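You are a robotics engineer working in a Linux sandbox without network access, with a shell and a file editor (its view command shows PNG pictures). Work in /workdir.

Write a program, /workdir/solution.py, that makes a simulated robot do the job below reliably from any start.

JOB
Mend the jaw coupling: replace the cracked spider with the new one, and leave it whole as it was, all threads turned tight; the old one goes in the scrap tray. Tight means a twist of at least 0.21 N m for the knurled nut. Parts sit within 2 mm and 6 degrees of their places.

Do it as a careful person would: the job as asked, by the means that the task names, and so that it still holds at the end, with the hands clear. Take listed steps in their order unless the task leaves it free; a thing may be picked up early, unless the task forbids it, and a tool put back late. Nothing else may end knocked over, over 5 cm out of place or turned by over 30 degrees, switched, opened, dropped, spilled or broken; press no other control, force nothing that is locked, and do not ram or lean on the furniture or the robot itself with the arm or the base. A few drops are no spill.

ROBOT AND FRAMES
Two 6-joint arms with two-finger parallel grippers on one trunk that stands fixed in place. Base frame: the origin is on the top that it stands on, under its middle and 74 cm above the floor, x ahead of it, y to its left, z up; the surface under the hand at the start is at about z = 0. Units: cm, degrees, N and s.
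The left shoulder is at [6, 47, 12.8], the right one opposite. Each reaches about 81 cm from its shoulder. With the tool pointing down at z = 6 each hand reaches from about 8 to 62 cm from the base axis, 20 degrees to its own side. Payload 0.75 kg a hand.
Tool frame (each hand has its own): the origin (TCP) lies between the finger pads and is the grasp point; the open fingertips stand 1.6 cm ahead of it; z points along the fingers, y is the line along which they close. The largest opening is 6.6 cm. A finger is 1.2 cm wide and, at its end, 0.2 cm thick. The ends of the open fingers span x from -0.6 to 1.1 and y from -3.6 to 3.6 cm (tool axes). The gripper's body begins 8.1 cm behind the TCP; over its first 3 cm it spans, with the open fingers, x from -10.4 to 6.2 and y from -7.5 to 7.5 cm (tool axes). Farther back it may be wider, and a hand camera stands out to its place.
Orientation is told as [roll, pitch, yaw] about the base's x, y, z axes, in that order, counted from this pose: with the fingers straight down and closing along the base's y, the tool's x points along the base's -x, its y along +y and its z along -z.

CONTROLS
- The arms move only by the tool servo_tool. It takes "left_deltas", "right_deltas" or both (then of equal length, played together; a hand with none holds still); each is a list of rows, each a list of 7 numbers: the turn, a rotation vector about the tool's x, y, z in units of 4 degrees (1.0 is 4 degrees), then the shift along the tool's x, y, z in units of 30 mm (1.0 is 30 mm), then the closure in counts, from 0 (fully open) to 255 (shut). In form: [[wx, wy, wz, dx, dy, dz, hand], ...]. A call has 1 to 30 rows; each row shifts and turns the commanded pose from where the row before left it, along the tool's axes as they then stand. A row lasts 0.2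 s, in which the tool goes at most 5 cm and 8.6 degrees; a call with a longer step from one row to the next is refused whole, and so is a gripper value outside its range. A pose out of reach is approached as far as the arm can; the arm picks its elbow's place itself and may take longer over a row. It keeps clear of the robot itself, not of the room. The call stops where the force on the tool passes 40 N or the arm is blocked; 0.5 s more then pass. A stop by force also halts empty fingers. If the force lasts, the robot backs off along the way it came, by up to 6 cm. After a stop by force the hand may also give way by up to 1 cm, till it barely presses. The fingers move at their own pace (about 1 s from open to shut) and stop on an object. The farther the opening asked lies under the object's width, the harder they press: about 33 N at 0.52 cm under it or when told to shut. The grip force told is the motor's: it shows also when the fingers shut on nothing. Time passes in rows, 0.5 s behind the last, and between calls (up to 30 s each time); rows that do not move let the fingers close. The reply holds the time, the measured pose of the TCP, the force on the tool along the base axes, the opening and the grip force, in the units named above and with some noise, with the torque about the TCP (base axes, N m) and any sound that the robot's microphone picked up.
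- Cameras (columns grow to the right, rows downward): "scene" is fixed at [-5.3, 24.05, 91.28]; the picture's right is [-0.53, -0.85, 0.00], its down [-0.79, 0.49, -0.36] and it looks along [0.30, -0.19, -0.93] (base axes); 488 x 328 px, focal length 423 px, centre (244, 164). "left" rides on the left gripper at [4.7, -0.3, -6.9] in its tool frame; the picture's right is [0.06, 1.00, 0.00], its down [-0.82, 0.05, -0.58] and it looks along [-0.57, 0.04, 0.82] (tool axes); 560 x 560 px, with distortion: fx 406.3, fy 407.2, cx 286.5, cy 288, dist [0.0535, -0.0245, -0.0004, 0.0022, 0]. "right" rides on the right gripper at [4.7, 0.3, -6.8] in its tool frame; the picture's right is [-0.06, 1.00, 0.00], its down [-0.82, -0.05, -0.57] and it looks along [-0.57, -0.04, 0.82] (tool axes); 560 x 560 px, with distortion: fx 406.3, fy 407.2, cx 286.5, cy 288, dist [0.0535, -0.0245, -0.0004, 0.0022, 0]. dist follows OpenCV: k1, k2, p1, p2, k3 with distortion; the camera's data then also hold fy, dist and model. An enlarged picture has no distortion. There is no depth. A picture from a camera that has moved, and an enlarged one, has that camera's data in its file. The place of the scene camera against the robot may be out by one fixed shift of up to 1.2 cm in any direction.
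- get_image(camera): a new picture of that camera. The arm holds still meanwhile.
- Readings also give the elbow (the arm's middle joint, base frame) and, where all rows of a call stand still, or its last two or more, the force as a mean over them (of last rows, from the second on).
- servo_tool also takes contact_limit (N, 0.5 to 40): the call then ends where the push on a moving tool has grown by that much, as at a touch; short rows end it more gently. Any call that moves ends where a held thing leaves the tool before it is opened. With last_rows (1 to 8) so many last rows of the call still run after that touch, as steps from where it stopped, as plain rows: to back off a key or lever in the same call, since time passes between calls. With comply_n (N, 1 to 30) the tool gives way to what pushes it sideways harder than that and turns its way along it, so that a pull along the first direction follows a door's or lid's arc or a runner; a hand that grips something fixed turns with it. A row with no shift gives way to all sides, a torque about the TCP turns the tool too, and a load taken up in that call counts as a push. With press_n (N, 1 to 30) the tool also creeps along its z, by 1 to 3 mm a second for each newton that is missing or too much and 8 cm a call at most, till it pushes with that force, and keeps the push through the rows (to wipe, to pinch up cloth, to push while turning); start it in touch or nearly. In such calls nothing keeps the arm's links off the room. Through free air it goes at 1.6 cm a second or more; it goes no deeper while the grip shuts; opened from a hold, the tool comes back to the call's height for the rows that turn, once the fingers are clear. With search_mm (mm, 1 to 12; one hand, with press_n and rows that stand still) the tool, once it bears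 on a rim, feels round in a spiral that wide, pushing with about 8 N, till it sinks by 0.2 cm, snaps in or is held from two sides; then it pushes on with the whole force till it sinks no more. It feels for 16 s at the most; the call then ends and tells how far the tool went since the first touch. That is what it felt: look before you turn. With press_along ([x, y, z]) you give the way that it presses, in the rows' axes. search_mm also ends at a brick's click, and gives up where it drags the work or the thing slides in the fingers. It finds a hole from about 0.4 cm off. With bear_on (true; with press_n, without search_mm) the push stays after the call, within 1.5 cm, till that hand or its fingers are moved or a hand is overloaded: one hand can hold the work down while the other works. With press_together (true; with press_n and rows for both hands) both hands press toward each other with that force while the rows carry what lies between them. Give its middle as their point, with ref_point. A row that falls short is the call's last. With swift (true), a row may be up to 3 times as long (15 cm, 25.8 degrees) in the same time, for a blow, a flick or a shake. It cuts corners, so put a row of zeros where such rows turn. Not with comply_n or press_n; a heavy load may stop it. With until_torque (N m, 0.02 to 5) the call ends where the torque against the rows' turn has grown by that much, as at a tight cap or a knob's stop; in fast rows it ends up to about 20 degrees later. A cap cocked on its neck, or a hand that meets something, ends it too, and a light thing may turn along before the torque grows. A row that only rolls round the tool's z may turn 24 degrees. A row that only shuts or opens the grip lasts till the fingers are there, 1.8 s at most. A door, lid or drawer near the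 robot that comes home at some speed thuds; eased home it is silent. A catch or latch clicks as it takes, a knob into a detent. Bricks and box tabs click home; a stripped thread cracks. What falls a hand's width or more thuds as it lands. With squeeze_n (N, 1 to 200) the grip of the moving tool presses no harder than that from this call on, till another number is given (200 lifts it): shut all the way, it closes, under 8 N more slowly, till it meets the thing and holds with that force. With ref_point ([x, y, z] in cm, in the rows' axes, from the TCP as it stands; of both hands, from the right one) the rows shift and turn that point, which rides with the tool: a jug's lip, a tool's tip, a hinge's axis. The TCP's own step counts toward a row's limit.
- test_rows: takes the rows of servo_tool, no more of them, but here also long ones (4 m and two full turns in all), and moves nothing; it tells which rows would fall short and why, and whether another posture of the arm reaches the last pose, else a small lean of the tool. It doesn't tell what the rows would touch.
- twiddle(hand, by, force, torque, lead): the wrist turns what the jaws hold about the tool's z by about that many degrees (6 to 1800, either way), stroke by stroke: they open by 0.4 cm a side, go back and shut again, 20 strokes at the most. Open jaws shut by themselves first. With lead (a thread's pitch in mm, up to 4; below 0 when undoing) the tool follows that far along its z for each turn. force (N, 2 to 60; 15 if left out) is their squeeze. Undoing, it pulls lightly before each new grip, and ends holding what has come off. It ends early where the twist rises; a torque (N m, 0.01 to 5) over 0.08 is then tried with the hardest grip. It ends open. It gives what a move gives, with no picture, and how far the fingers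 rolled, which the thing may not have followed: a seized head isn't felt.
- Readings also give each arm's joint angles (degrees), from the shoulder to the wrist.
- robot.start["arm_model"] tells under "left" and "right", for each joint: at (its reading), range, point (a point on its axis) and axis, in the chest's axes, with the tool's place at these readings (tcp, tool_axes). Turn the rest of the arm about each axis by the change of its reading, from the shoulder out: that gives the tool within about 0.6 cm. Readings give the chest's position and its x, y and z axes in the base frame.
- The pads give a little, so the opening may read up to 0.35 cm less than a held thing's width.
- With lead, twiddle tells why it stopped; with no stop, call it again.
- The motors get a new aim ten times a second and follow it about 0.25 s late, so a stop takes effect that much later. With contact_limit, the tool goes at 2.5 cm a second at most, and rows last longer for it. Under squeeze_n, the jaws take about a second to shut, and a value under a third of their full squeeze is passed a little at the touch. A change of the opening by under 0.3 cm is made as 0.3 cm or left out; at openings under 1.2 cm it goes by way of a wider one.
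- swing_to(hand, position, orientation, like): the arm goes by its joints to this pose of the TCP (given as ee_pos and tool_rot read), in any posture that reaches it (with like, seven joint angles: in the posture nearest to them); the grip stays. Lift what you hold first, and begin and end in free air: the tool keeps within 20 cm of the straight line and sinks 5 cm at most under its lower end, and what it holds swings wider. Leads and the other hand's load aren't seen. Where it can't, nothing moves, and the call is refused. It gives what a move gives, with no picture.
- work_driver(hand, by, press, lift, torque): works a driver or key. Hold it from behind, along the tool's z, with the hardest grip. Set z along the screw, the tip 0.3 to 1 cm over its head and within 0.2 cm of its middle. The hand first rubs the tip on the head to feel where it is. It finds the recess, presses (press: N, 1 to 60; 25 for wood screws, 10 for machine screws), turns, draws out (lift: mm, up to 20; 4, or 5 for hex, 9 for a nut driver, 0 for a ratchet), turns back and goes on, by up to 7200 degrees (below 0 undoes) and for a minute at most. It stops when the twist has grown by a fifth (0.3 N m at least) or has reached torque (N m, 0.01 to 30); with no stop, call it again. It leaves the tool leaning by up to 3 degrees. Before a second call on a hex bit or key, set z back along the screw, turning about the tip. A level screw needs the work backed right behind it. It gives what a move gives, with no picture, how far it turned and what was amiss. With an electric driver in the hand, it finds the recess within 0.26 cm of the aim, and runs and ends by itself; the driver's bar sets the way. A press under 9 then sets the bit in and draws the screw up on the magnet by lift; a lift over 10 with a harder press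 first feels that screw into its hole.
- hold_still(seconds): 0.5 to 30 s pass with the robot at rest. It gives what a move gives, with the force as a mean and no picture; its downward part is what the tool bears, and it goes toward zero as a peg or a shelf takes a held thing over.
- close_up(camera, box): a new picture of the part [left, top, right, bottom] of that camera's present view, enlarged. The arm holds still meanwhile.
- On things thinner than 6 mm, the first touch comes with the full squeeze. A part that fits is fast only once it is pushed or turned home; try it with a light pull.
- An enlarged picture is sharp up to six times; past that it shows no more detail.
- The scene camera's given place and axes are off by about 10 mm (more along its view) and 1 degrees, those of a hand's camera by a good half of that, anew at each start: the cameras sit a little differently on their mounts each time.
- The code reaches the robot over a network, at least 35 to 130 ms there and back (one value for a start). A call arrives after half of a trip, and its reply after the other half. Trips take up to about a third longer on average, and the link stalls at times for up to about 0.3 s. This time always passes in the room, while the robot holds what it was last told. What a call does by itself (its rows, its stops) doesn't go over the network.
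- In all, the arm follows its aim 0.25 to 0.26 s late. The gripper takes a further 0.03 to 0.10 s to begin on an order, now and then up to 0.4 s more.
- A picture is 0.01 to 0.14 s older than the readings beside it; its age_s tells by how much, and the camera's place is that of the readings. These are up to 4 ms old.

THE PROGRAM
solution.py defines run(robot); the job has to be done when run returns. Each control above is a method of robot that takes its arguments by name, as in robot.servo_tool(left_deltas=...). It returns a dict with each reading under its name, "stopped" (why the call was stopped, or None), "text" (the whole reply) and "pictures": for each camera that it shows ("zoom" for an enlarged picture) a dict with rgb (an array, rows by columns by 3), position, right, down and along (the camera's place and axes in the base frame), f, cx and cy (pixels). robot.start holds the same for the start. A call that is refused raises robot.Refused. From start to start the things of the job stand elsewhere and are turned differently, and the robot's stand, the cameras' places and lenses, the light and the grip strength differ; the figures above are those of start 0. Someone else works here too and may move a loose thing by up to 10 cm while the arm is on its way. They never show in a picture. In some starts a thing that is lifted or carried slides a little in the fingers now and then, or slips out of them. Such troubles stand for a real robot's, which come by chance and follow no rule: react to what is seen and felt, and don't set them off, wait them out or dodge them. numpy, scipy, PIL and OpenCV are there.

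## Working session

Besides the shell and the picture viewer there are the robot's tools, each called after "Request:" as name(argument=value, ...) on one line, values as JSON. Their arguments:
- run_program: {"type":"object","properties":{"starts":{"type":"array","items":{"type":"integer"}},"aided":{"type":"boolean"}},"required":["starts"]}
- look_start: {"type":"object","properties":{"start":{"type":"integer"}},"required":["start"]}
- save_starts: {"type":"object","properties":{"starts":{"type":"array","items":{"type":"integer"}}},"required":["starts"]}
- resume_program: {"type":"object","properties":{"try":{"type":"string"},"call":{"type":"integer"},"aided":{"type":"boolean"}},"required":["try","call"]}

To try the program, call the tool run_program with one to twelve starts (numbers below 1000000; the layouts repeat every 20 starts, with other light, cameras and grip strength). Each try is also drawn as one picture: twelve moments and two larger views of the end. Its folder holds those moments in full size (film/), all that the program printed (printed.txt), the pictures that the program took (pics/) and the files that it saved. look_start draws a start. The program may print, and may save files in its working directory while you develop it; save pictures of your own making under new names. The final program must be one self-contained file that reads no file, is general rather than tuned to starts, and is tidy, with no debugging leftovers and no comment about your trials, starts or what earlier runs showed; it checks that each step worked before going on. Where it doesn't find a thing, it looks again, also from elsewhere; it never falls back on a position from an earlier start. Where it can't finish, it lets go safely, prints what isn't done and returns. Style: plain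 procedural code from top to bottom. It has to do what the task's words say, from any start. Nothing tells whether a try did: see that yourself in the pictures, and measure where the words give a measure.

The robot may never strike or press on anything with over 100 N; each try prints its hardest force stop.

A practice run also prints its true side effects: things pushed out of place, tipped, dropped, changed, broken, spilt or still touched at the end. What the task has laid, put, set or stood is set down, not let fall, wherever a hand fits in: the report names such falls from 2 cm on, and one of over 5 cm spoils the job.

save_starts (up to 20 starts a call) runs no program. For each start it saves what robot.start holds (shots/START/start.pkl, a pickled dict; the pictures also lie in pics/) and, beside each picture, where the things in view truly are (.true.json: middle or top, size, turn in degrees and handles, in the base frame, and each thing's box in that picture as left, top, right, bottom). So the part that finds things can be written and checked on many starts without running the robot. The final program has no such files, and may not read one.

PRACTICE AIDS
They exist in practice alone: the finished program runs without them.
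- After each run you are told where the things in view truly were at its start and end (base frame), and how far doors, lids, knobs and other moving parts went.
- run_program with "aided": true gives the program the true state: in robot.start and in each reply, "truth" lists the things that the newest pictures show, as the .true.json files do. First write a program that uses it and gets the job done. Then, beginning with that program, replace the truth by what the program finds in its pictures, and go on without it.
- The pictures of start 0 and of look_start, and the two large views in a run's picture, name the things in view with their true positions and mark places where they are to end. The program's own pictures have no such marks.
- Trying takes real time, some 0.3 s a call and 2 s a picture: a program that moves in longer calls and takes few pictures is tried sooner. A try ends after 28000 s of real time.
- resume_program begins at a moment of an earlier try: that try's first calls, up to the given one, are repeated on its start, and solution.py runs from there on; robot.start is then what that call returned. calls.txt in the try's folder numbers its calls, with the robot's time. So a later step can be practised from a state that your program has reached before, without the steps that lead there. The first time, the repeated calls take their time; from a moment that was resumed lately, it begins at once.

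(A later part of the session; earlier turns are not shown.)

```bash
cd /workdir; cat src/a_head.py src/a_const.py src/b_geom.py src/c_pics.py
```

```text
"""Mend a jaw coupling: nut off, hub off, cracked spider to the scrap tray, new spider in,
hub on, nut tight.

Every part is measured in the hand's own camera by fitting its outline to the picture, and
the hand is moved by the difference that is seen. Lengths are in cm, angles in degrees.
A pose is a 4 x 4 matrix; that of a part lies in the middle of its top face.
"""
import cv2
import numpy as np
from scipy.ndimage import map_coordinates
from scipy.optimize import minimize
from scipy.spatial.transform import Rotation

# Mixes of red, green, blue and warmth that show an edge, and ranges of hue, saturation and value.
BRIGHT = np.array([1, 1, 1, 0]) / 3
GREENISH = np.array([-1.0, 1.0, 0.0, 0.0])
REDDISH = np.array([1.0, -1.0, 0.0, 0.0])
ORANGE = np.array([1.0, 0.0, -1.0, 0.0])
WARMTH = np.array([0.0, 0.0, 0.0, 1.0])
COLOURS = {
    "table": ((188, 224), (0.1, 0.45), (0.25, 0.85)),
    "white": ((0, 360), (0.0, 0.24), (0.58, 9.0)),
    "steel": ((0, 360), (0.0, 0.14), (0.2, 9.0)),
    "green": ((150, 186), (0.42, 1.0), (0.1, 0.7)),
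    "yellow": ((34, 56), (0.5, 1.0), (0.25, 9.0)),
    "brass": ((31, 62), (0.35, 1.0), (0.12, 9.0)),
    "brown": ((14, 34), (0.45, 1.0), (0.08, 0.55)),
    "red": ((-14, 13), (0.45, 1.0), (0.15, 9.0)),
    "dark": ((0, 360), (0.0, 1.0), (0.0, 0.25)),
}

# The fixture, from the middle of its foot, and the scrap tray.
PLATE_HALF, PLATE_TOP = 6.57, 0.8
BLOCK_HALF, BLOCK_TOP = 3.6, 4.29
LOWER_FACE, JAW_TOP, STUD_TOP = 7.4, 8.7, 12.6
SPIDER_SEAT, HUB_SEAT, NUT_SEAT = 8.9, 11.1, 12.3
THREAD_LENGTH = 0.7
TIGHT, TIGHTEN_TO = 0.21, 0.33
TRAY_HALF, TRAY_RIM, TRAY_FLOOR = (7.5, 6.0), 3.0, 0.4

# The parts. bore is how far the hole reaches down, grip how far under the top the pads take hold.
# A spider is soft, so it is squeezed only lightly (N).
SPIDER_LEG = [(1.15, -0.32, 0), (2.62, -0.62, 0), (2.82, -0.46, 0), (2.82, 0.46, 0), (2.62, 0.62, 0), (1.15, 0.32, 0)]
HUB_JAW = [(1.25, -0.3, 0), (2.62, -0.62, 0), (2.62, 0.62, 0), (1.25, 0.3, 0)]
NUT = dict(name="nut", colour="brass", mix=ORANGE, radius=1.455, hole=0.5, height=1.2, bore=1.2,
           legs=0, grip=0.3, squeeze=200, seat=NUT_SEAT, rests_on=HUB_SEAT)
HUB = dict(name="upper hub", colour="steel", mix=BRIGHT, radius=2.67, hole=0.69, height=3.45, bore=2.15,
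           legs=0, grip=1.0, squeeze=200, seat=HUB_SEAT, rests_on=SPIDER_SEAT)
OLD = dict(name="cracked spider", colour="brown", mix=ORANGE, radius=2.82, hole=0.68, height=1.5, bore=1.5,
           legs=6, grip=0.55, squeeze=7, seat=SPIDER_SEAT, rests_on=LOWER_FACE)
NEW = dict(OLD, name="new spider", colour="red", mix=REDDISH)

# The tip, inner and outer edge of a shut finger as its camera sees them, in the tool's frame.
FINGER_EDGES = [((0.72, 0, 1.606), (-0.03, 0, 1.606)),
                ((-0.362, 0.055, 1.0), (-2.397, 0.62, -4.5)),
                ((0.957, 0.462, 1.0), (1.441, 1.574, -1.5))]
# The room that the open hand takes up, as boxes in the tool's frame (middle, half size).
HAND_BOXES = np.array([[(-2.1, 0, -16.1), (8.3, 7.5, 8.0)], [(5.5, 0, -6.3), (2.5, 3.0, 1.8)],
                       [(-0.45, 0, -4.8), (1.95, 6.5, 3.3)], [(0, 0, -0.75), (1.4, 4.9, 0.75)],
                       [(0.25, 0, 0.8), (0.85, 4.0, 0.8)]])
WIDE_OPEN = 6.6
LEAN_LIMITS = (-40, 45)
ARM_LENGTH, WRIST_REACH, WRIST_TO_TOOL = 60.6, 59.6, 20.0
DOWN = np.diag([-1.0, 1.0, -1.0, 1.0])

# The height of the tallest things on the table, the axis of the scene camera's post, and the table cell by cell.
TALL = 28.0
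POST = np.outer(np.arange(40.0), [0, 0, 1])
CELLS = np.stack(np.meshgrid(np.arange(0.0, 65), np.arange(-48.0, 49), [0.0], indexing="ij"), -1)[:, :, 0]

world = {}


class Mishap(Exception):
    """A step went wrong and can be tried again."""


class Unfinished(Exception):
    """The job cannot be finished."""


# ---------------------------------------------------------------- poses

def frame(R=np.eye(3), p=(0, 0, 0)):
    M = np.eye(4)
    M[:3, :3], M[:3, 3] = R, p
    return M


def shift(x=0.0, y=0.0, z=0.0):
    return frame(p=(x, y, z))


def turn(axis, angle):
    return frame(Rotation.from_euler(axis, angle, degrees=True).as_matrix())


def inverse(M):
    return frame(M[:3, :3].T, -M[:3, :3].T @ M[:3, 3])


def apply(M, points):
    return np.asarray(points, float) @ M[:3, :3].T + M[:3, 3]


def difference(A, B):
    """The turn (radians) and shift that lead from pose A to pose B, along the base axes."""
    return np.r_[Rotation.from_matrix(B[:3, :3] @ A[:3, :3].T).as_rotvec(), B[:3, 3] - A[:3, 3]]


def displaced(M, change):
    return frame(Rotation.from_rotvec(change[:3]).as_matrix() @ M[:3, :3], M[:3, 3] + change[3:])


def angle_between(A, B):
    return np.degrees(np.linalg.norm(difference(A, B)[:3]))


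def heading(vector):
    return np.degrees(np.arctan2(vector[1], vector[0]))


def wrap(angle, period=360.0):
    return (angle + period / 2) % period - period / 2


def tilt_of(M):
    return np.degrees(np.arccos(np.clip(M[2, 2], -1, 1)))


def tumbled(M):
    return tilt_of(M) > 12


def turned_over(part, M):
    return M @ shift(z=-part["bore"]) @ turn("x", 180)


def upright(M):
    return shift(*M[:3, 3]) @ turn("z", heading(M[:3, 0]))


def apart(a, b):
    return np.linalg.norm(np.asarray(a)[..., :2] - np.asarray(b)[..., :2], axis=-1)


# ---------------------------------------------------------------- pictures

def camera_pose(picture):
    u, _, vt = np.linalg.svd(np.column_stack([picture["right"], picture["down"], picture["along"]]))
    return frame(u @ vt, picture["position"])


def colour_balance(picture):
    """Gains that give the table top its usual colour."""
    rgb = cv2.GaussianBlur(picture["rgb"].astype(np.float32) / 255, (0, 0), 2)
    hue, sat, val = cv2.split(cv2.cvtColor(rgb, cv2.COLOR_RGB2HSV))
    table = (hue > 170) & (hue < 230) & (sat > 0.06) & (sat < 0.5) & (val > 0.2)
    if table.mean() < 0.03:
        return np.ones(3, np.float32)
    return np.float32([0.39, 0.455, 0.5]) / np.median(rgb[table], axis=0)


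def make_view(picture, camera, balance):
    rgb = cv2.GaussianBlur(picture["rgb"].astype(np.float32) / 255, (0, 0), 0.7) * balance
    lens = np.array([[picture["f"], 0, picture["cx"] - 0.5],
                     [0, picture.get("fy", picture["f"]), picture["cy"] - 0.5], [0, 0, 1]])
    warmth = np.clip((rgb[..., 0] - rgb[..., 2]) / (rgb.sum(2) + 0.05), -0.1, 0.25)
    return dict(channels=np.dstack([rgb, warmth]), hsv=cv2.cvtColor(rgb, cv2.COLOR_RGB2HSV), camera=camera,
                lens=lens, dist=np.array(picture.get("dist", np.zeros(5)), float),
                blind=np.zeros(rgb.shape[:2], np.uint8))


def project(view, points):
    P = apply(inverse(view["camera"]), np.atleast_2d(points))
    x, y = np.clip(P[:, :2] / np.maximum(P[:, 2:], 0.1), -5, 5).T
    k1, k2, p1, p2, k3 = view["dist"]
    r2 = np.minimum(x * x + y * y, 1.2)
    scale = 1 + r2 * (k1 + r2 * (k2 + r2 * k3))
    bent = np.column_stack([x * scale + 2 * p1 * x * y + p2 * (r2 + 2 * x * x),
                            y * scale + p1 * (r2 + 2 * y * y) + 2 * p2 * x * y])
    return bent * np.diag(view["lens"])[:2] + view["lens"][:2, 2]


def on_level(view, pixel, z):
    """Where the line of sight through a pixel meets the level z."""
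    xy = cv2.undistortPoints(np.array([[pixel]], float), view["lens"], view["dist"])[0, 0]
    ray, eye = view["camera"][:3, :3] @ np.r_[xy, 1], view["camera"][:3, 3]
    return eye + ray * (z - eye[2]) / min(ray[2], -0.05)


def sample(image, pixels, outside=0):
    return map_coordinates(image, [pixels[..., 1], pixels[..., 0]], order=0, cval=outside)


def coloured(view, colour):
    """The pixels of that colour, leaving out those that the hand hides."""
    hue_range, sat_range, val_range = COLOURS[colour]
    hue, sat, val = cv2.split(view["hsv"])
    return ((((hue - hue_range[0]) % 360 <= hue_range[1] - hue_range[0]) & (view["blind"] == 0)
             & (sat >= sat_range[0]) & (sat <= sat_range[1])
             & (val >= val_range[0]) & (val <= val_range[1]))).astype(np.uint8)


def share(view, colour, points):
    """What share of those points that are in sight has that colour."""
    pixels = project(view, points)
    in_sight = sample(view["blind"], pixels, outside=1) == 0
    return sample(coloured(view, colour), pixels)[in_sight].sum() / max(in_sight.sum(), 0.2 * len(pixels))


def ring(radius, z=0.0, count=48):
    angle = np.linspace(0, 2 * np.pi, count, endpoint=False)
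    return np.column_stack([radius * np.cos(angle), radius * np.sin(angle), np.full(count, z)])


def box_points(half_x, half_y, z, spacing=0.8):
    xs, ys = [np.linspace(-half, half, int(2 * half / spacing) + 2) for half in (half_x, half_y)]
    return np.array([(x, y, z) for x in xs for y in ys])


def cover(view, points):
    """The polygon that a convex body with those corners takes up in the picture."""
    return cv2.convexHull(project(view, points).round().astype(np.int32))


def silhouette(view, M, radius, height):
    return cover(view, apply(M, np.vstack([ring(radius), ring(radius, -height)])))


def without(view, outlines):
    """The same view, blind inside those outlines."""
    blind = np.zeros_like(view["blind"])
    for outline in outlines:
        cv2.fillPoly(blind, [outline], 1)
    return dict(view, blind=view["blind"] | cv2.dilate(blind, np.ones((9, 9), np.uint8)))


def finger_covers(view, tool, opening):
    """The polygons that the two fingers take up in their own camera's picture."""
    covers = []
    for side in (1, -1):
        tip, inner, outer = [project(view, apply(tool, (np.array(edge) + [0, opening / 2, 0]) * [1, side, 1]))
                             for edge in FINGER_EDGES]
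        corners = [tip[0] + 0.25 * (tip[0] - tip[1]), tip[1] + 0.2 * (tip[1] - tip[0]),
                   inner[0] + 3 * (inner[1] - inner[0]), [280 + side * 900, 1000],
                   outer[0] + 5 * (outer[1] - outer[0]), outer[0]]
        covers.append(np.round(corners).astype(np.int32))
    return covers


# ---------------------------------------------------------------- outlines
# An outline is an array with one row for each point: the point, its tangent, its outward
# normal, and the mix of the channels that is higher inside than outside.

def arc(radius, z, mix, count=60, centre=(0, 0)):
    out = ring(1, 0, count)
    return np.hstack([out * radius + [centre[0], centre[1], z], np.cross([0, 0, 1], out), out,
                      np.tile(mix, (count, 1))])


def line(a, b, out, mix, count):
    a, b = np.array(a, float), np.array(b, float)
    along = np.linspace(0, 1, 2 * count + 1)[1::2, None]
    return np.hstack([a + along * (b - a), np.tile(np.r_[(b - a) / np.linalg.norm(b - a), out, mix], (count, 1))])


def facing(outline, eye):
    return ((eye - outline[:, :3]) * outline[:, 6:9]).sum(1) > 0


def behind(outline, eye, radius, low, high, norm=2):
    """The points that an upright cylinder (or, by the maximum norm, a block) hides from the eye."""
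    part = (np.linspace(low, high, 10)[:, None] - eye[2]) / (outline[:, 2] - eye[2])
    passing = eye[:2] + part[..., None] * (outline[:, :2] - eye[:2])
    return ((part < 0.99) & (np.linalg.norm(passing, norm, axis=2) < radius)).any(0)


def finger_outline(opening):
    pieces = []
    for side in (1, -1):
        for (a, b), out, count in zip(FINGER_EDGES, ([0, -side, 0], [0, -side, 0], [1, 0, 0]), (6, 30, 20)):
            ends = (np.array([a, b]) + [0, opening / 2, 0]) * [1, side, 1]
            pieces.append(line(*ends, out, -BRIGHT, count))
    return np.vstack(pieces)


def fixture_outline(eye, face):
    """Plate, bolts and motor block, and the rim of the hub face that lies open at that height."""
    plate, block = [], []
    for out in ring(1, 0, 4):
        along = np.cross([0, 0, 1], out)
        plate.append(arc(0.59, 1.06, BRIGHT, 16, 5.63 * (out + along)))
        if eye @ out < PLATE_HALF:
            middle = PLATE_HALF * out + [0, 0, PLATE_TOP]
            plate.append(line(middle - 6 * along, middle + 6 * along, out, -BRIGHT, 24))
        z, mix, count = (BLOCK_TOP, GREENISH, 20) if eye @ out < BLOCK_HALF else (PLATE_TOP, -WARMTH, 8)
        middle = BLOCK_HALF * out + [0, 0, z]
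        block.append(line(middle - 3 * along, middle + 3 * along, out, mix, count))
    plate = np.vstack(plate)
    outline = np.vstack([plate[~behind(plate, eye, BLOCK_HALF + 0.15, 1.2, BLOCK_TOP, np.inf)]] + block)
    outline = outline[~behind(outline, eye, 2.95, BLOCK_TOP, face + 1.5)]
    if face in (LOWER_FACE, HUB_SEAT):
        outline = np.vstack([outline, arc(HUB["radius"], face, BRIGHT)])
    return outline[~behind(outline, eye, 1.5 if face == HUB_SEAT else 0.7, face + 0.1, 13.0)]


def nut_silhouette(eye):
    """The far rim of the top and the near rim of the foot; its top may mirror light or dark."""
    outline = arc(NUT["radius"] + 0.015, -0.04, WARMTH, 90)
    outline[facing(outline, eye), 2] = 0.05 - NUT["height"]
    return outline


def part_outline(eye, part, squash=1.0):
    """The top face's rim and its hole; of a spider, which may be squashed along its x, the edges
    that stand out against the ground."""
    if not part["legs"]:
        return np.vstack([arc(part["radius"], 0, part["mix"], 90), arc(part["hole"], 0, -part["mix"], 20)])
    corners, pieces = np.vstack([apply(turn("z", 60 * leg), SPIDER_LEG) for leg in range(6)]), []
    for a, b in zip(corners, np.roll(corners, -1, axis=0)):
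        length = np.linalg.norm(b - a)
        if length > 0.4:
            pieces.append(line(a, b, np.cross(b - a, [0, 0, 1]) / length, part["mix"], int(7 * length)))
    rim = np.vstack(pieces)
    near = facing(rim, eye)
    foot = rim[near & (np.hypot(rim[:, 0], rim[:, 1]) > part["radius"] - 0.1)]
    foot[:, 2] = -part["height"]
    outline = np.vstack([rim[~near], foot])
    outline[:, 0] *= squash
    return outline


def drum_outline(eye, part):
    """The edges of the round body of nut or hub, as they show from any side."""
    radius, pieces = part["radius"], []
    for z, open_to_eye in ((0, eye[2] > 0), (-part["bore"], eye[2] < -part["bore"])):
        rim = arc(radius, z, BRIGHT)
        pieces += [rim, arc(part["hole"], z, BRIGHT, 20)] if open_to_eye else [rim[facing(rim, eye)]]
    grazing = np.degrees(np.arccos(radius / max(np.hypot(eye[0], eye[1]), radius)))
    for side in (1, -1):
        out = turn("z", heading(eye) + side * grazing)[:3, 0]
        pieces.append(line(radius * out, radius * out - [0, 0, part["bore"]], out, BRIGHT, 10))
    return np.vstack(pieces)


def convex_pieces(part):
    """The corners of the prisms that a part is made of."""
    def prism(corners, top, foot):
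        return np.vstack([np.add(corners, [0, 0, -top]), np.add(corners, [0, 0, -foot])])

    pieces = [prism(ring(1.15 if part["legs"] else part["radius"], 0, 16), 0, part["bore"])]
    pieces += [prism(apply(turn("z", 60 * leg), SPIDER_LEG), 0, part["height"]) for leg in range(part["legs"])]
    if part is HUB:
        pieces += [prism(apply(turn("z", angle), HUB_JAW), part["bore"], part["height"]) for angle in (0, 120, 240)]
    return pieces


def lowest(part, M):
    return apply(M, np.vstack(convex_pieces(part)))[:, 2].min()


def grounded(view, M, corners, level):
    """The pose, slid along the line of sight till the lowest of its corners is on that level."""
    points = apply(M, corners)
    ray = points.mean(0) - view["camera"][:3, 3]
    return shift(*(ray * (level - points[:, 2].min()) / ray[2])) @ M


# ---------------------------------------------------------------- fitting outlines to pictures

def find_edges(view, points, reach, either_way):
    """For outline points in the base frame: the edge pixel near each, the direction across it,
    whether it is in sight and whether an edge was found."""
    pixels = project(view, points[:, :3])
    along = project(view, points[:, :3] + 0.01 * points[:, 3:6]) - pixels
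    out = project(view, points[:, :3] + 0.01 * points[:, 6:9]) - pixels
    across = along[:, ::-1] * [1, -1] / (np.linalg.norm(along, axis=1)[:, None] + 1e-9)
    across *= np.where((across * out).sum(1) < 0, -1, 1)[:, None]
    steps = np.arange(-reach - 1.5, reach + 1.6, 0.5)
    scan = (pixels[:, None] + steps[:, None] * across[:, None]).astype(np.float32)
    profile = cv2.remap(view["channels"], scan, None, cv2.INTER_LINEAR, borderMode=cv2.BORDER_REPLICATE)
    profile = (profile * points[:, None, 9:]).sum(2)
    fall = (profile[:, :-4] - profile[:, 4:]) * (sample(view["blind"], scan[:, 2:-2], outside=1) == 0)
    fall = np.abs(fall) if either_way else fall
    row, best = np.arange(len(points)), fall[:, 1:-1].argmax(1) + 1
    before, peak, after = fall[row, best - 1], fall[row, best], fall[row, best + 1]
    offset = steps[2 + best] + np.clip(0.25 * (before - after) / np.minimum(before - 2 * peak + after, -1e-9), -0.5, 0.5)
    in_sight = sample(view["blind"], pixels, outside=1) == 0
    found = in_sight & (peak > 0.016) & (peak >= before) & (peak >= after)
    return pixels + offset[:, None] * across, across, in_sight, found


def fit(sightings, start, doubt, reaches, pivot=(0, 0, 0), either_way=False):
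    """Refine a pose so that outlines lie on the edges of their pictures.

    sightings: pairs of a view and a function that gives the outline as seen from an eye.
    doubt: how far the start may be off in tilt, turn and place.
    either_way: edges count too where the outside is higher than the inside.
    Gives the pose and the share of the outline that lies on edges."""
    M = start @ shift(*pivot)
    prior, spread = M, np.r_[np.radians([doubt[0], doubt[0], doubt[1]]), [doubt[2]] * 3]
    for reach in reaches:
        matches, in_sight = [], 0
        for view, outline_from in sightings:
            outline = outline_from(apply(inverse(M), view["camera"][:3, 3]) + pivot)
            local = outline[:, :3] - pivot
            placed = np.hstack([apply(M, local), outline[:, 3:6] @ M[:3, :3].T,
                                outline[:, 6:9] @ M[:3, :3].T, outline[:, 9:]])
            edges, across, seen, found = find_edges(view, placed, reach, either_way)
            matches.append((view, local[found], edges[found], across[found]))
            in_sight += seen.sum()

        def misses(pose):
            return np.concatenate([((project(view, apply(pose, local)) - edges) * across).sum(1)
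                                   for view, local, edges, across in matches])

        miss = misses(M)
        if len(miss) < 20:
            return start, 0.0
        slope = np.column_stack([(misses(displaced(M, 1e-4 * e)) - miss) / 1e-4 for e in np.eye(6)])
        change, drift, noise = np.zeros(6), difference(prior, M), 0.5 + 0.35 * reach
        for width in (1.5, 0.8, 0.5, 0.35, 0.35):
            weight = 1 / (1 + ((miss + slope @ change) / (width * reach)) ** 2) ** 2 / noise ** 2
            change = -np.linalg.solve(slope.T * weight @ slope + np.diag(spread ** -2.0),
                                      slope.T * weight @ miss + drift / spread ** 2)
        M = displaced(M, change)
    return M @ shift(*-np.array(pivot, float)), (np.abs(misses(M)) < 1.2).sum() / max(in_sight, 40)


def match_shape(view, part, place, floor):
    """The pose, tilted in any way, in which a part about on that floor best covers the patch of its
    colour that is seen toward a place. Metal mirrors other colours, so its edges are fitted too.
    Gives the pose and how well it matches."""
    pieces, size = convex_pieces(part), 2 * part["radius"]
    corners, cuts = np.vstack(pieces), np.cumsum([len(piece) for piece in pieces])[:-1]
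    window = silhouette(view, shift(place[0], place[1], floor + size), part["radius"] + 1.0, size)
    left, top, width, height = np.clip(cv2.boundingRect(window), -600, 700)
    pixels = np.stack(np.meshgrid(np.arange(width) + left, np.arange(height) + top), -1)
    in_sight = 1 - sample(view["blind"], pixels, outside=1)
    _, labels = cv2.connectedComponents(cv2.morphologyEx(sample(coloured(view, part["colour"]), pixels),
                                                         cv2.MORPH_CLOSE, np.ones((5, 5), np.uint8)))
    patch = np.uint8(labels == 1 + np.bincount(labels.ravel(), minlength=2)[1:].argmax())

    def pose(values):
        turned = Rotation.from_euler("ZYZ", values[3:], degrees=True).as_matrix()
        M = frame(turned, place + [values[0], values[1], 0]) @ shift(z=part["height"] / 2)
        return grounded(view, M, corners, floor + abs(values[2]))

    def mismatch(values):
        drawn = np.zeros_like(patch)
        for piece in np.split(np.int32(8 * (project(view, apply(pose(values), corners)) - [left, top])), cuts):
            cv2.fillConvexPoly(drawn, cv2.convexHull(piece), 1, shift=3)
        either = max(np.count_nonzero(drawn & in_sight | patch), 0.8 * np.count_nonzero(drawn), 1)
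        return 1 - np.count_nonzero(drawn & patch) / either + 0.04 * abs(values[2])

    def refine(values, tries):
        simplex = values + np.vstack([np.zeros(6), np.diag([0.3, 0.3, 0.4, 15, 12, 12])])
        return minimize(mismatch, values, method="Nelder-Mead", options=dict(initial_simplex=simplex, maxfev=tries))

    matches = []
    tilts, spins = ((20, 55, 90, 160), (0, 40, 80)) if part is HUB else ((20, 50, 90), (0, 30))
    for tilt in tilts:
        rough = [refine(np.array([0.0, 0, 0, toward, tilt, spin]), 40) for toward in range(0, 360, 45) for spin in spins]
        for result in sorted(rough, key=lambda result: result.fun)[:3]:
            result = refine(result.x, 250)
            M, quality = pose(result.x), 0.45
            if not part["legs"]:
                M, quality = fit([(view, lambda eye: drum_outline(eye, part))], M, (15, 15, 0.6),
                                 (14, 14, 8, 8, 4, 3, 2), (0, 0, -part["bore"] / 2), either_way=True)
            matches.append((grounded(view, M, corners, floor + abs(result.x[2])), 0.72 - result.fun + 0.5 * quality))
    return max(matches, key=lambda match: match[1])
```

```bash
cd /workdir; cat src/d_motion.py
```

```text
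# ---------------------------------------------------------------- moving an arm

def make_arm(side):
    start = world["robot"].start
    model = start["arm_model"][side]
    arm = dict(side=side, sign=1 if side == "left" else -1, model=model, closure=0, holds=None,
               shoulder=np.add(start["chest position"], model["point"][1]),
               skew=np.eye(4), offset=np.zeros(3), play=np.zeros(6))
    take_readings(arm, start)
    arm["aim"] = arm["read"]
    arm["given_mount"] = inverse(arm["read"]) @ camera_pose(start["pictures"][side])
    return arm


def take_readings(arm, reply):
    side = arm["side"]
    turned = Rotation.from_euler("xyz", reply[side + "_tool_rot"], degrees=True).as_matrix()
    arm["read"] = frame(turned, reply[side + "_ee_pos"]) @ DOWN
    arm["joints"], arm["opening"] = reply[side + "_joint angles"], reply[side + "_opening"]


def bearing(arm, point):
    return heading(np.asarray(point)[:2] - arm["shoulder"][:2])


def hand_pose(point, yaw, lean=0.0):
    """The hand pointing down, its fingers leaning away from its camera by that much."""
    return shift(*point) @ turn("z", yaw) @ turn("y", -lean) @ DOWN


def yaw_of(hand):
    return heading(hand[:3, 1]) - 90


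def lean_of(hand):
    return heading(-hand[2, 2::-2])


def true_pose(arm):
    """Where the hand truly is: its reading, put right by what its camera has seen."""
    read = arm["read"]
    waist = turn("z", bearing(arm, read[:3, 3]))
    return frame((waist @ arm["skew"] @ waist.T @ read)[:3, :3], read[:3, 3] + arm["offset"])


def twist_of(arm):
    return wrap(yaw_of(true_pose(arm)) - bearing(arm, arm["read"][:3, 3]))


def held_pose(arm):
    return true_pose(arm) @ arm["in_hand"]


def as_read(arm, pose):
    place = pose[:3, 3] - arm["offset"]
    waist = turn("z", bearing(arm, place))
    return frame((waist @ arm["skew"].T @ waist.T @ pose)[:3, :3], place)


def jacobian(arm):
    """The turn and shift of the tool for one radian of each joint."""
    model, M, columns = arm["model"], shift(*world["robot"].start["chest position"]), []
    for axis, point, at, angle in zip(model["axis"], model["point"], model["at"], arm["joints"]):
        if np.any(axis):
            direction = M[:3, :3] @ axis
            columns.append(np.r_[direction, np.cross(direction, arm["read"][:3, 3] - apply(M, point))])
            R = Rotation.from_rotvec(np.radians(angle - at) * np.array(axis)).as_matrix()
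            M = M @ frame(R, point - R @ point)
    return np.column_stack(columns)


def in_joints(arm, change):
    J = jacobian(arm)
    return np.linalg.solve(J.T @ J + 1e-4 * np.eye(6), J.T @ change)


def dead_band(arm):
    """How far friction holds each joint behind its aim. That of the shoulder grows with the reach."""
    return np.radians([0.3, 0.0145 * apart(arm["read"][:3, 3], arm["shoulder"]), 0.4, 0.08, 0.06, 0.2])


def send(arm, rows, **options):
    """Play rows, follow the commanded pose and notice a part that leaves the fingers."""
    aim, read = arm["aim"], arm["read"]
    for first in range(0, len(rows), 30):
        batch = [[float(value) for value in row] + [arm["closure"]] for row in rows[first:first + 30]]
        reply = world["robot"].servo_tool(**{arm["side"] + "_deltas": batch}, **options)
        take_readings(arm, reply)
        for row in batch:
            arm["aim"] = arm["aim"] @ frame(Rotation.from_rotvec(np.radians(4) * np.array(row[:3])).as_matrix(),
                                            3 * np.array(row[3:6]))
        if reply["stopped"] or "out of reach" in reply["text"]:
            arm["aim"] = arm["read"]
            break
    left_behind = in_joints(arm, difference(arm["read"], arm["aim"]) - difference(read, aim))
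    arm["play"] = np.clip(arm["play"] + left_behind, -dead_band(arm), dead_band(arm))
    if arm["holds"] and reply["stopped"]:
        take_readings(arm, world["robot"].hold_still(seconds=2))
    if arm["holds"] and arm["opening"] < 1.2 * arm["holds"]["radius"]:
        part, arm["holds"] = arm["holds"], None
        world["poses"][part["name"]] = upright(held_pose(arm))
        raise Mishap(f"the {part['name']} slipped out of the fingers")
    return reply


def row_for(step):
    """The row that makes a step, which is given in the tool's frame."""
    change = difference(np.eye(4), step)
    return np.r_[np.degrees(change[:3]) / 4, change[3:] / 3]


def rows_for(arm, change, spin=0.0, pace=2.5):
    """Rows that turn and shift the commanded pose, and besides spin it about the vertical."""
    count = int(np.ceil(max(np.linalg.norm(change[3:]) / pace,
                            (np.degrees(np.linalg.norm(change[:3])) + abs(spin)) / 8, 1)))
    rows, last = [], arm["aim"]
    for part in np.arange(1, count + 1) / count:
        pose = displaced(arm["aim"], part * change)
        pose[:3, :3] = turn("z", part * spin)[:3, :3] @ pose[:3, :3]
        rows.append(row_for(inverse(last) @ pose))
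        last = pose
    return rows


def within_reach(arm, pose):
    """The pose, drawn toward the shoulder as far as it is out of reach."""
    wrist = apply(as_read(arm, pose), [0, 0, -WRIST_TO_TOOL]) - arm["shoulder"]
    out = np.hypot(wrist[0], wrist[1])
    excess = max(out - np.sqrt(max(WRIST_REACH ** 2 - wrist[2] ** 2, 1)), 0)
    return shift(*(-excess / out * wrist[:2])) @ pose


def wrist_angles(arm, pose):
    """How far the forearm rolls, the wrist bends and the hand rolls to take a pose."""
    read = as_read(arm, pose)
    wrist = apply(read, [0, 0, -WRIST_TO_TOOL]) - arm["shoulder"]
    slope = np.arctan2(wrist[2], np.hypot(wrist[0], wrist[1])) - np.arccos(min(np.linalg.norm(wrist) / ARM_LENGTH, 1))
    forearm = turn("z", heading(wrist)) @ turn("y", -np.degrees(slope))
    return Rotation.from_matrix((forearm.T @ read @ DOWN @ turn("y", 90))[:3, :3]).as_euler("XYX", degrees=True)


def step_off_body(arm):
    """Step away from the nearest of the robot's own feet."""
    place = arm["read"][:3, 3]
    foot = min((foot for foot, _ in robot_feet()), key=lambda foot: apart(foot, place))
    send(arm, rows_for(arm, np.r_[0, 0, 0, 3 * (place - foot)[:2] / apart(place, foot), 1], pace=4))


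def move(arm, goal, pace=2.5):
    """Go straight to a pose, turning the way round that the wrist allows."""
    goal = as_read(arm, within_reach(arm, goal))
    for _ in range(3):
        now = arm["read"]
        waists = [bearing(arm, pose[:3, 3]) for pose in (now, goal)]
        spin = waists[1] + wrap(yaw_of(goal) - waists[1]) - waists[0] - wrap(yaw_of(now) - waists[0])
        unspun = frame((turn("z", -spin) @ goal)[:3, :3], goal[:3, 3])
        reply = send(arm, rows_for(arm, difference(now, unspun), spin, pace))
        near = np.linalg.norm(arm["read"][:3, 3] - goal[:3, 3]) < 3 and angle_between(arm["read"], goal) < 10
        if not reply["stopped"] and (near or "out of reach" not in reply["text"]):
            return
        if reply["stopped"] and "left the tool" not in reply["stopped"]:
            break
        if "robot's body" in reply["text"]:
            step_off_body(arm)
    raise Mishap(f"the {arm['side']} arm was stopped on its way")


def nudge(arm, change):
    """Make a small move. Each joint that has to reverse is also told the way it loses to friction.
    Tells whether it went without meeting something hard."""
    wanted = in_joints(arm, change)
    way = np.sign(wanted) * (np.abs(wanted) > np.radians(0.06))
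    extra = way * dead_band(arm) - np.abs(way) * arm["play"]
    stopped = send(arm, rows_for(arm, change + jacobian(arm) @ extra, pace=0.8))["stopped"]
    return not stopped or "left the tool" in stopped


def settle(arm, goal, tolerance=0.08):
    """Close in on a pose near by, through free air."""
    for _ in range(6):
        error = difference(arm["read"], as_read(arm, goal))
        off, angle = np.linalg.norm(error[3:] * [1, 1, 0.6]), np.degrees(np.linalg.norm(error[:3]))
        askew = angle > 8 * tolerance
        if off < tolerance and not askew:
            return
        if angle > 8:
            move(arm, goal, pace=1.0)
        elif not nudge(arm, error * np.repeat([askew, 1 if off > 0.3 else 0.8], 3)):
            raise Mishap(f"the {arm['side']} hand met something")


def climb(arm, goal, give=0.5, step=0.5, slack=0.0):
    """Go up or down to a place along the plumb line through it, or till the hand stays behind by
    `give` because it bears on something. Tells whether it got there."""
    way, behind_by = np.sign(goal[2] - true_pose(arm)[2, 3]), 0.0
    while behind_by < give:
        rest = goal - true_pose(arm)[:3, 3]
        if way * rest[2] < 0.1:
            return True
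        stride = np.clip(0.85 * way * rest[2], 0.12, step)
        aside = rest[:2] * np.clip(0.7 - slack / (np.linalg.norm(rest[:2]) + 1e-6), 0, 1) * (behind_by < 0.3)
        if not nudge(arm, np.r_[0, 0, 0, aside, way * stride]):
            return False
        gained = way * (true_pose(arm)[2, 3] + rest[2] - goal[2])
        behind_by = 0.0 if gained > 0.7 * stride else behind_by + stride - gained
    send(arm, rows_for(arm, np.array([0, 0, 0, 0, 0, -way * behind_by])))
    return False


def set_opening(arm, opening, squeeze=200):
    """Move the fingers and wait till they stand."""
    arm["closure"] = int(round(255 * (1 - opening / WIDE_OPEN)))
    for _ in range(5):
        before = arm["opening"]
        send(arm, [np.zeros(6)] * 2, squeeze_n=squeeze)
        if abs(arm["opening"] - opening) < 0.1 or abs(arm["opening"] - before) < 0.04:
            return


def straightened(hand):
    """The hand with no more lean than it can travel with."""
    return hand @ turn("y", np.clip(lean_of(hand), -8, 22) - lean_of(hand)).T


def travel(arm, goal):
    """Up, across and down; over the coupling where the way leads past it."""
    now = true_pose(arm)
    hanging = now[2, 3] + 0.4 - lowest(arm["holds"], held_pose(arm)) if arm["holds"] else 0.0
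    way = np.linspace(now[:3, 3], goal[:3, 3], 40)
    floor = TRAY_RIM + 2.0
    if "fixture" not in world or apart(way, at_coupling()).min() < 11:
        floor = STUD_TOP + 1.0
    level = max(floor + max(hanging, 1.8), min(now[2, 3], goal[2, 3]))
    if apart(now[:3, 3], goal[:3, 3]) > 2.5 or abs(wrap(yaw_of(goal) - yaw_of(now))) > 20:
        start = shift(z=max(max(level, goal[2, 3]) + 0.5 - now[2, 3], 0)) @ straightened(now)
        end = shift(z=max(max(level, min(now[2, 3], 20)) - goal[2, 3], 0)) @ straightened(goal)
        if not np.allclose(start, now, atol=[0.05, 0.05, 0.05, 1.2]):
            move(arm, start)
        if not np.allclose(end, goal, atol=[0.05, 0.05, 0.05, 0.7]):
            move(arm, end)
    move(arm, goal)


def go_home(arm):
    home = hand_pose((24, 43 * arm["sign"], 24), 0)
    if apart(true_pose(arm)[:3, 3], home[:3, 3]) > 3:
        travel(arm, home)


def use(arm):
    """Put the other arm out of the way."""
    for other in world["arms"]:
        if other is not arm:
            go_home(other)
    return arm
```

```bash
cd /workdir; cat src/e_look.py
```

```text
# ---------------------------------------------------------------- looking

def at_coupling():
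    return world["fixture"][:3, 3]


def hand_picture(arm):
    return world["robot"].get_image(camera=arm["side"])["pictures"][arm["side"]]


def calibrate_camera(arm):
    """Find where the camera sits on its hand from how it sees the fingers against the bare table."""
    for x, lean in ((25, -25), (21, -35), (29, -30)):
        travel(arm, hand_pose((x, 44 * arm["sign"], 18), 0, lean))
        sightings = []
        for opening in (3.0, WIDE_OPEN):
            set_opening(arm, opening)
            picture = hand_picture(arm)
            arm["balance"] = colour_balance(picture)
            outline = finger_outline(arm["opening"])
            sightings.append((make_view(picture, np.eye(4), arm["balance"]), lambda eye, outline=outline: outline))
        tool, quality = fit(sightings, inverse(arm["given_mount"]), (1, 1, 0.8), (70, 40, 15, 6, 3, 2),
                            pivot=arm["given_mount"][:3, 3])
        if quality > 0.8:
            arm["mount"] = inverse(tool)
            return
    raise Unfinished(f"the {arm['side']} camera does not show its fingers clearly")


def look(arm):
    picture = hand_picture(arm)
    arm["read"] = camera_pose(picture) @ inverse(arm["given_mount"])
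    tool = true_pose(arm)
    view = make_view(picture, tool @ arm["mount"], arm["balance"])
    return without(view, finger_covers(view, tool, arm["opening"]))


def look_at_scene():
    picture = world["robot"].get_image(camera="scene")["pictures"]["scene"]
    return make_view(picture, camera_pose(picture), colour_balance(picture))


def lookouts():
    """Views of the whole work place, one after the other: the scene camera, then the hands'."""
    use(None)
    yield look_at_scene()
    for stations in (((12, 20), (28, 20)), ((20, 7), (38, 24), (14, 33))):
        for arm in world["arms"]:
            for x, y in stations:
                travel(use(arm), hand_pose((x, y * arm["sign"], 28), 0))
                yield look(arm)


def robot_feet():
    """The middle and radius of the scene camera's post and of each arm's base."""
    return [(np.zeros(3), 5.0)] + [(arm["shoulder"], 10.0) for arm in world["arms"]]


def is_table(view, place):
    """Tells whether the table is what the view shows toward a place, and not the robot or something tall."""
    sight, tall = np.linspace(place, view["camera"][:3, 3], 80)[:, None], world["tall"]
    return (-12 < place[0] < 64 and abs(place[1]) < 64 and all(apart(place, foot) > r for foot, r in robot_feet())
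            and not ((apart(sight, tall) < 1.0) & (sight[..., 2] < tall[:, 2])).any())


def beside_fixture(view, part):
    """The view, blind to as much of the fixture as could be taken for that part."""
    fixture, height = world["fixture"], world["open_face"] + 1.0
    covers = [silhouette(view, fixture @ shift(z=height), 3.2, height - BLOCK_TOP),
              silhouette(view, fixture @ shift(z=STUD_TOP), 0.9, STUD_TOP - BLOCK_TOP)]
    if part is HUB:
        covers.append(cover(view, apply(fixture, box_points(PLATE_HALF + 0.4, PLATE_HALF + 0.4, PLATE_TOP))))
    return without(view, covers)


def blobs(view, colour, radius, top, height):
    """Places on the table where a patch of that colour has about that size, the likeliest first."""
    mask = cv2.morphologyEx(coloured(view, colour), cv2.MORPH_CLOSE, np.ones((3, 3), np.uint8))
    _, _, stats, middles = cv2.connectedComponentsWithStats(mask)
    found = []
    for (_, _, width, length, area), middle in zip(stats[1:], middles[1:]):
        if area < 15:
            continue
        place = on_level(view, middle, top - height / 2)
        if not is_table(view, place):
            continue
        M = shift(place[0], place[1], top)
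        expected = silhouette(view, M, radius, height)
        size = area / max(cv2.contourArea(expected), 1)
        if 0.12 < size < 1.8 and max(width, length) < 1.6 * max(cv2.boundingRect(expected)[2:]):
            around = apply(shift(place[0], place[1]), np.vstack([ring(radius + 1.5), ring(2 * radius + 3)]))
            score = min(size, 0.6) + share(view, "table", around) - 2 * share(view, "white", around)
            if score > 0.3:
                found.append((score, M))
    return [M for _, M in sorted(found, key=lambda entry: -entry[0])]


def best_fit(view, outline_from, starts, doubt, accept, pivot=(0, 0, 0), either_way=False):
    """The best acceptable fit from any of the starts, or None."""
    best, best_quality = None, 0.0
    for start in starts:
        distance = np.linalg.norm(start[:3, 3] + pivot - view["camera"][:3, 3])
        reach = float(np.clip(view["lens"][0, 0] * 0.5 / distance, 6, 24))
        reaches = (reach, reach, reach / 2, reach / 2, max(reach / 4, 3), 2.5, 2)
        M, quality = fit([(view, outline_from)], start, doubt, reaches, pivot, either_way)
        if quality > best_quality + 0.06 and accept(M, quality):
            best, best_quality = M, quality
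        if best_quality > 0.75:
            break
    return best


def scattered(M, spacing, rings=1):
    yield M
    for count in range(1, rings + 1):
        for point in ring(count * spacing, 0, 6 * count):
            yield shift(*point) @ M


def fit_fixture(view, starts, face, doubt):
    def accept(M, quality):
        return quality > 0.66 and share(view, "green", apply(M, ring(3.3, BLOCK_TOP))) > 0.05 and tilt_of(M) < 12

    return best_fit(view, lambda eye: fixture_outline(eye, face), starts, doubt, accept, (0, 0, HUB_SEAT))


def anchor(arm, view, face, seen=None):
    """Put the arm's readings right by the fixture, which never moves. Gives the view, put right too."""
    for spacing, rings, doubt in ((0.5, 1, (0.5, 0.5, 0.4)), (0.8, 3, (3, 3, 1.0))):
        if seen is None:
            seen = fit_fixture(view, scattered(world["fixture"], spacing, rings), face, doubt)
    if seen is None:
        return view
    tool = world["fixture"] @ inverse(seen) @ true_pose(arm)
    waist = turn("z", bearing(arm, arm["read"][:3, 3]))
    arm["skew"] = waist.T @ frame(tool[:3, :3] @ arm["read"][:3, :3].T) @ waist
    arm["offset"] = tool[:3, 3] - arm["read"][:3, 3]
    return dict(view, camera=tool @ arm["mount"])


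def meet_fixture(arm, guess):
    """Look at the supposed fixture from near by and, if it is there, anchor the arm to it."""
    for back in (5, 7):
        yaw = bearing(arm, guess[:3, 3])
        travel(use(arm), hand_pose(apply(shift(*guess[:2, 3]) @ turn("z", yaw), [-back, 0, 20]), yaw))
        view = look(arm)
        starts = [start @ turn("z", angle) for angle in (0, 15, -15, 30, -30, 45)
                  for start in scattered(shift(*guess[:2, 3]) @ frame(guess[:3, :3]), 1.0, 6)]
        seen = fit_fixture(view, starts, HUB_SEAT, (4, 6, 1.5))
        if seen is not None:
            if "fixture" not in world:
                place = apply(seen, [0, 0, HUB_SEAT])
                world["fixture"] = shift(place[0], place[1]) @ frame(upright(seen)[:3, :3])
            anchor(arm, view, HUB_SEAT, seen)
            return True
        greens = blobs(view, "green", BLOCK_HALF * 1.2, BLOCK_TOP, 2.0)
        guess = min(greens, key=lambda M: apart(M[:3, 3], guess[:3, 3]), default=guess)
    return False


def find_fixture():
    for view in lookouts():
        for guess in blobs(view, "green", BLOCK_HALF * 1.2, BLOCK_TOP, 3.0)[:2]:
            first, second = by_nearness(guess[:3, 3])
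            if meet_fixture(first, guess):
                if not meet_fixture(second, world["fixture"]):
                    print(f"The {second['side']} camera did not make out the coupling at first sight.")
                return
    raise Unfinished("the coupling is nowhere to be seen")


def fit_part(view, part, starts, aloft, squash=1.0):
    """The pose of a part, or None. A nut that is aloft has no shadow at its foot, so its silhouette serves too."""
    face = np.vstack([ring(0.5 * part["radius"] if part is NUT else 0.95), ring(0.7 * part["radius"])])
    outlines = [lambda eye: part_outline(eye, part, squash)]
    doubt = (3, 10 if part["legs"] else 0.01, 1.0)
    if aloft and part is NUT:
        outlines, doubt = [nut_silhouette] + outlines, (1.5, 0.01, 1.0)
    for either_way in (False, True):
        def accept(M, quality):
            eye = apply(inverse(M), view["camera"][:3, 3])
            return (quality > (0.62 if either_way else 0.55) and (aloft or eye[2] > 0.27 * np.linalg.norm(eye))
                    and share(view, part["colour"], apply(M, face)) > 0.25)

        for outline_from in outlines:
            M = best_fit(view, outline_from, starts, doubt, accept, either_way=either_way)
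            if M is not None:
                return M
    return None


def spun(part, starts):
    return [start @ turn("z", angle) for start in starts for angle in ((0, 20, 40) if part["legs"] else (0,))]


def on_shaft(M):
    return apart(M[:3, 3], at_coupling()) < 1.5 and M[2, 3] > LOWER_FACE


def fit_on_shaft(view, part, guess):
    stud = silhouette(view, world["fixture"] @ shift(z=STUD_TOP), 0.5, STUD_TOP - SPIDER_SEAT)
    heights = np.arange(part["seat"], STUD_TOP + part["bore"] + 0.5, 0.7) - guess[2, 3]
    starts = [guess] + [shift(z=z) @ guess for z in heights] + list(scattered(guess, 0.5))
    M = fit_part(without(view, [stud]) if part["legs"] else view, part, spun(part, starts), aloft=True)
    return None if M is None or part is HUB and M[2, 3] < SPIDER_SEAT else M


def fit_lying(view, part, guess):
    """A part that lies flat, or nearly. In the yellow tray the nut is found by its hole, and a hub
    that is too low lies on its top face."""
    last = [guess] if tilt_of(guess) < 35 and not on_shaft(guess) else []
    starts = list(last)
    for top in (part["height"], part["height"] + PLATE_TOP):
        places = blobs(view, part["colour"], part["radius"], top, 0.0 if part is HUB else 0.7)[:2]
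        if part is NUT:
            places += blobs(view, "dark", NUT["hole"], top, 0.0)[:3]
        starts += [start for place in places for start in scattered(place @ frame(upright(guess)[:3, :3]), 0.5)]
    M = fit_part(view, part, spun(part, starts + [near for start in last for near in scattered(start, 0.7, 2)]), False)
    if M is None or part is not HUB:
        return M
    floor = TRAY_FLOOR if apart(M[:3, 3], world["poses"]["tray"][:3, 3]) < TRAY_HALF[1] else 0.0
    return None if on_shaft(M) else turned_over(HUB, M) if M[2, 3] < floor + (HUB["height"] + HUB["bore"]) / 2 else M


def follow_tumbled(view, part, guess):
    """A nut or hub that has tumbled and was last seen in about that pose."""
    def accept(M, quality):
        return quality > 0.6 and apart(M[:3, 3], guess[:3, 3]) < 2.5 and M[:3, 2] @ guess[:3, 2] > 0.95

    M = best_fit(view, lambda eye: drum_outline(eye, part), scattered(guess, 0.5, 3), (5, 5, 0.6), accept,
                 (0, 0, -part["bore"] / 2), either_way=True)
    return None if M is None else grounded(view, M, np.vstack(convex_pieces(part)), lowest(part, guess))


def fit_tumbled(whole_view, part):
    """A part in any pose, on the table or on top of the coupling."""
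    matches = []
    for floor, view in ((0.0, beside_fixture(whole_view, part)), (world["open_face"], whole_view)):
        for blob in blobs(view, part["colour"], part["radius"], floor + part["radius"], part["radius"])[:2]:
            if (floor > 0) == (apart(blob[:3, 3], at_coupling()) < BLOCK_HALF):
                matches.append(match_shape(view, part, blob[:3, 3] - [0, 0, part["radius"] / 2], floor))
    M, score = max(matches, key=lambda match: match[1], default=(None, 0.0))
    return M if score > 0.68 else None


def see_part(arm, part, guess):
    """One look at a part that is expected at a pose. Gives its pose, or None.
    Nut and spider look the same from both faces, so they keep the side up that the guess has."""
    view, M = look(arm), None
    face_up = turned_over(part, guess) if guess[2, 2] < 0 else guess
    if on_shaft(guess):
        view = anchor(arm, view, world["open_face"])
        M = fit_on_shaft(view, part, face_up)
    if M is None and 30 < tilt_of(guess) < 150 and not part["legs"]:
        M = follow_tumbled(view, part, guess)
    if M is None:
        M = fit_lying(view, part, face_up)
        if M is None or part is HUB and 7 < tilt_of(M) < 173:
            otherwise = fit_tumbled(view, part)
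            M = M if otherwise is None else otherwise
    if M is None or apart(M[:3, 3], guess[:3, 3]) > 20:
        return None
    if part is not HUB and M[:3, 2] @ guess[:3, 2] < -0.3:
        M = turned_over(part, M)
    world["poses"][part["name"]] = M
    return M


def see_in_hand(arm):
    """Measure how the held part sits in the fingers. Gives the view."""
    part, view, tool = arm["holds"], look(arm), true_pose(arm)
    expected = held_pose(arm)
    starts = [displaced(expected, np.r_[np.radians(tip) * tool[:3, 1], x * tool[:3, 0] + z * tool[:3, 2]])
              for tip in (0, -15, 15) for z in (0, 0.5, -0.5, 1.0) for x in (0, -0.5, 0.5)]
    squash = min((arm["opening"] + 0.08) / (2 * part["radius"]), 1.0)
    M = fit_part(dict(view, blind=0 * view["blind"]), part, starts, True, squash)
    if M is not None and abs(apply(inverse(tool), M[:3, 3])[1]) < 0.6:
        arm["in_hand"] = inverse(tool) @ M
    return view


def see_tray(view, guess):
    """The rectangle near a guess that best covers the yellow and leaves out the table.
    Gives its pose, or None, and what share of it is seen to be yellow."""
    steps = np.arange(-60, 61) * 0.4
    points = np.stack(np.meshgrid(steps + guess[0, 3], steps + guess[1, 3], [TRAY_RIM / 2], indexing="ij"), -1)[:, :, 0]
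    pixels = project(view, points.reshape(-1, 3)).reshape(len(steps), len(steps), 2)
    evidence = np.float32(sample(coloured(view, "yellow"), pixels)) - sample(coloured(view, "table"), pixels)
    best, best_score = None, 0.12
    for yaw in heading(guess[:3, 0]) + np.arange(0, 180, 7.5):
        local = apply(inverse(shift(*guess[:2, 3]) @ turn("z", yaw)), points[35:-35, 35:-35])
        inside = np.float32((np.abs(local[..., :2]) < TRAY_HALF).all(-1))
        score = cv2.filter2D(evidence, -1, inside / inside.sum(), borderType=cv2.BORDER_CONSTANT)
        score = score - 0.001 * apart(points, guess[:3, 3])
        if score.max() > best_score + 0.002:
            best_score = score.max()
            best = shift(*points.reshape(-1, 3)[score.argmax(), :2]) @ turn("z", yaw)
    return best, best_score


def spot_tray(view):
    for guess in blobs(view, "yellow", TRAY_HALF[0], TRAY_RIM, TRAY_RIM)[:1]:
        return see_tray(view, guess)
    return None, 0.0


def leaflet_points(pale, free):
    """Points over the cells that the leaflet covers, as high as it is there: it leans back from the robot."""
    hidden = ~free & (apart(CELLS, at_coupling()) > 10)
    paper = cv2.morphologyEx(np.uint8(pale & hidden), cv2.MORPH_OPEN, np.ones((2, 2), np.uint8))
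    covered = hidden & (cv2.erode(cv2.dilate(paper, np.ones((21, 21), np.uint8)), np.ones((15, 15), np.uint8)) > 0)
    depth = cv2.dilate(np.cumsum(covered, axis=0, dtype=np.float32), np.ones((1, 11), np.uint8))
    return (CELLS + np.minimum(2 + 2.1 * depth, TALL)[..., None] * [0, 0, 1])[covered]


def survey():
    """Map the bare table and what stands on it, and find the tray and the new spider."""
    free, pale = np.zeros((2,) + CELLS.shape[:2], bool)
    poses, tray_score = world["poses"], 0.0
    for number, view in enumerate(lookouts()):
        if number > 0:
            pixels = project(view, CELLS.reshape(-1, 3)).reshape(CELLS.shape[:2] + (2,))
            free |= sample(coloured(view, "table"), pixels) > 0
            pale |= sample(coloured(view, "white"), pixels) > 0
        tray, score = spot_tray(view)
        if tray is not None and score > tray_score:
            poses["tray"], tray_score = tray, score * (1.0 if number else 0.5)
        for M in blobs(view, NEW["colour"], NEW["radius"], NEW["height"], NEW["height"])[:1]:
            if NEW["name"] not in poses or apart(M[:3, 3], poses[NEW["name"]][:3, 3]) < 7:
                poses[NEW["name"]] = M
        if number >= 4 and "tray" in poses and NEW["name"] in poses:
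            break
    world["free"], world["tall"] = free, leaflet_points(pale, free)
    if "tray" not in poses:
        raise Unfinished("the scrap tray is nowhere to be seen")


def find_tray():
    for view in lookouts():
        tray, _ = spot_tray(view)
        if tray is not None:
            world["poses"]["tray"] = tray
            return
    raise Unfinished("the scrap tray is nowhere to be seen")
```

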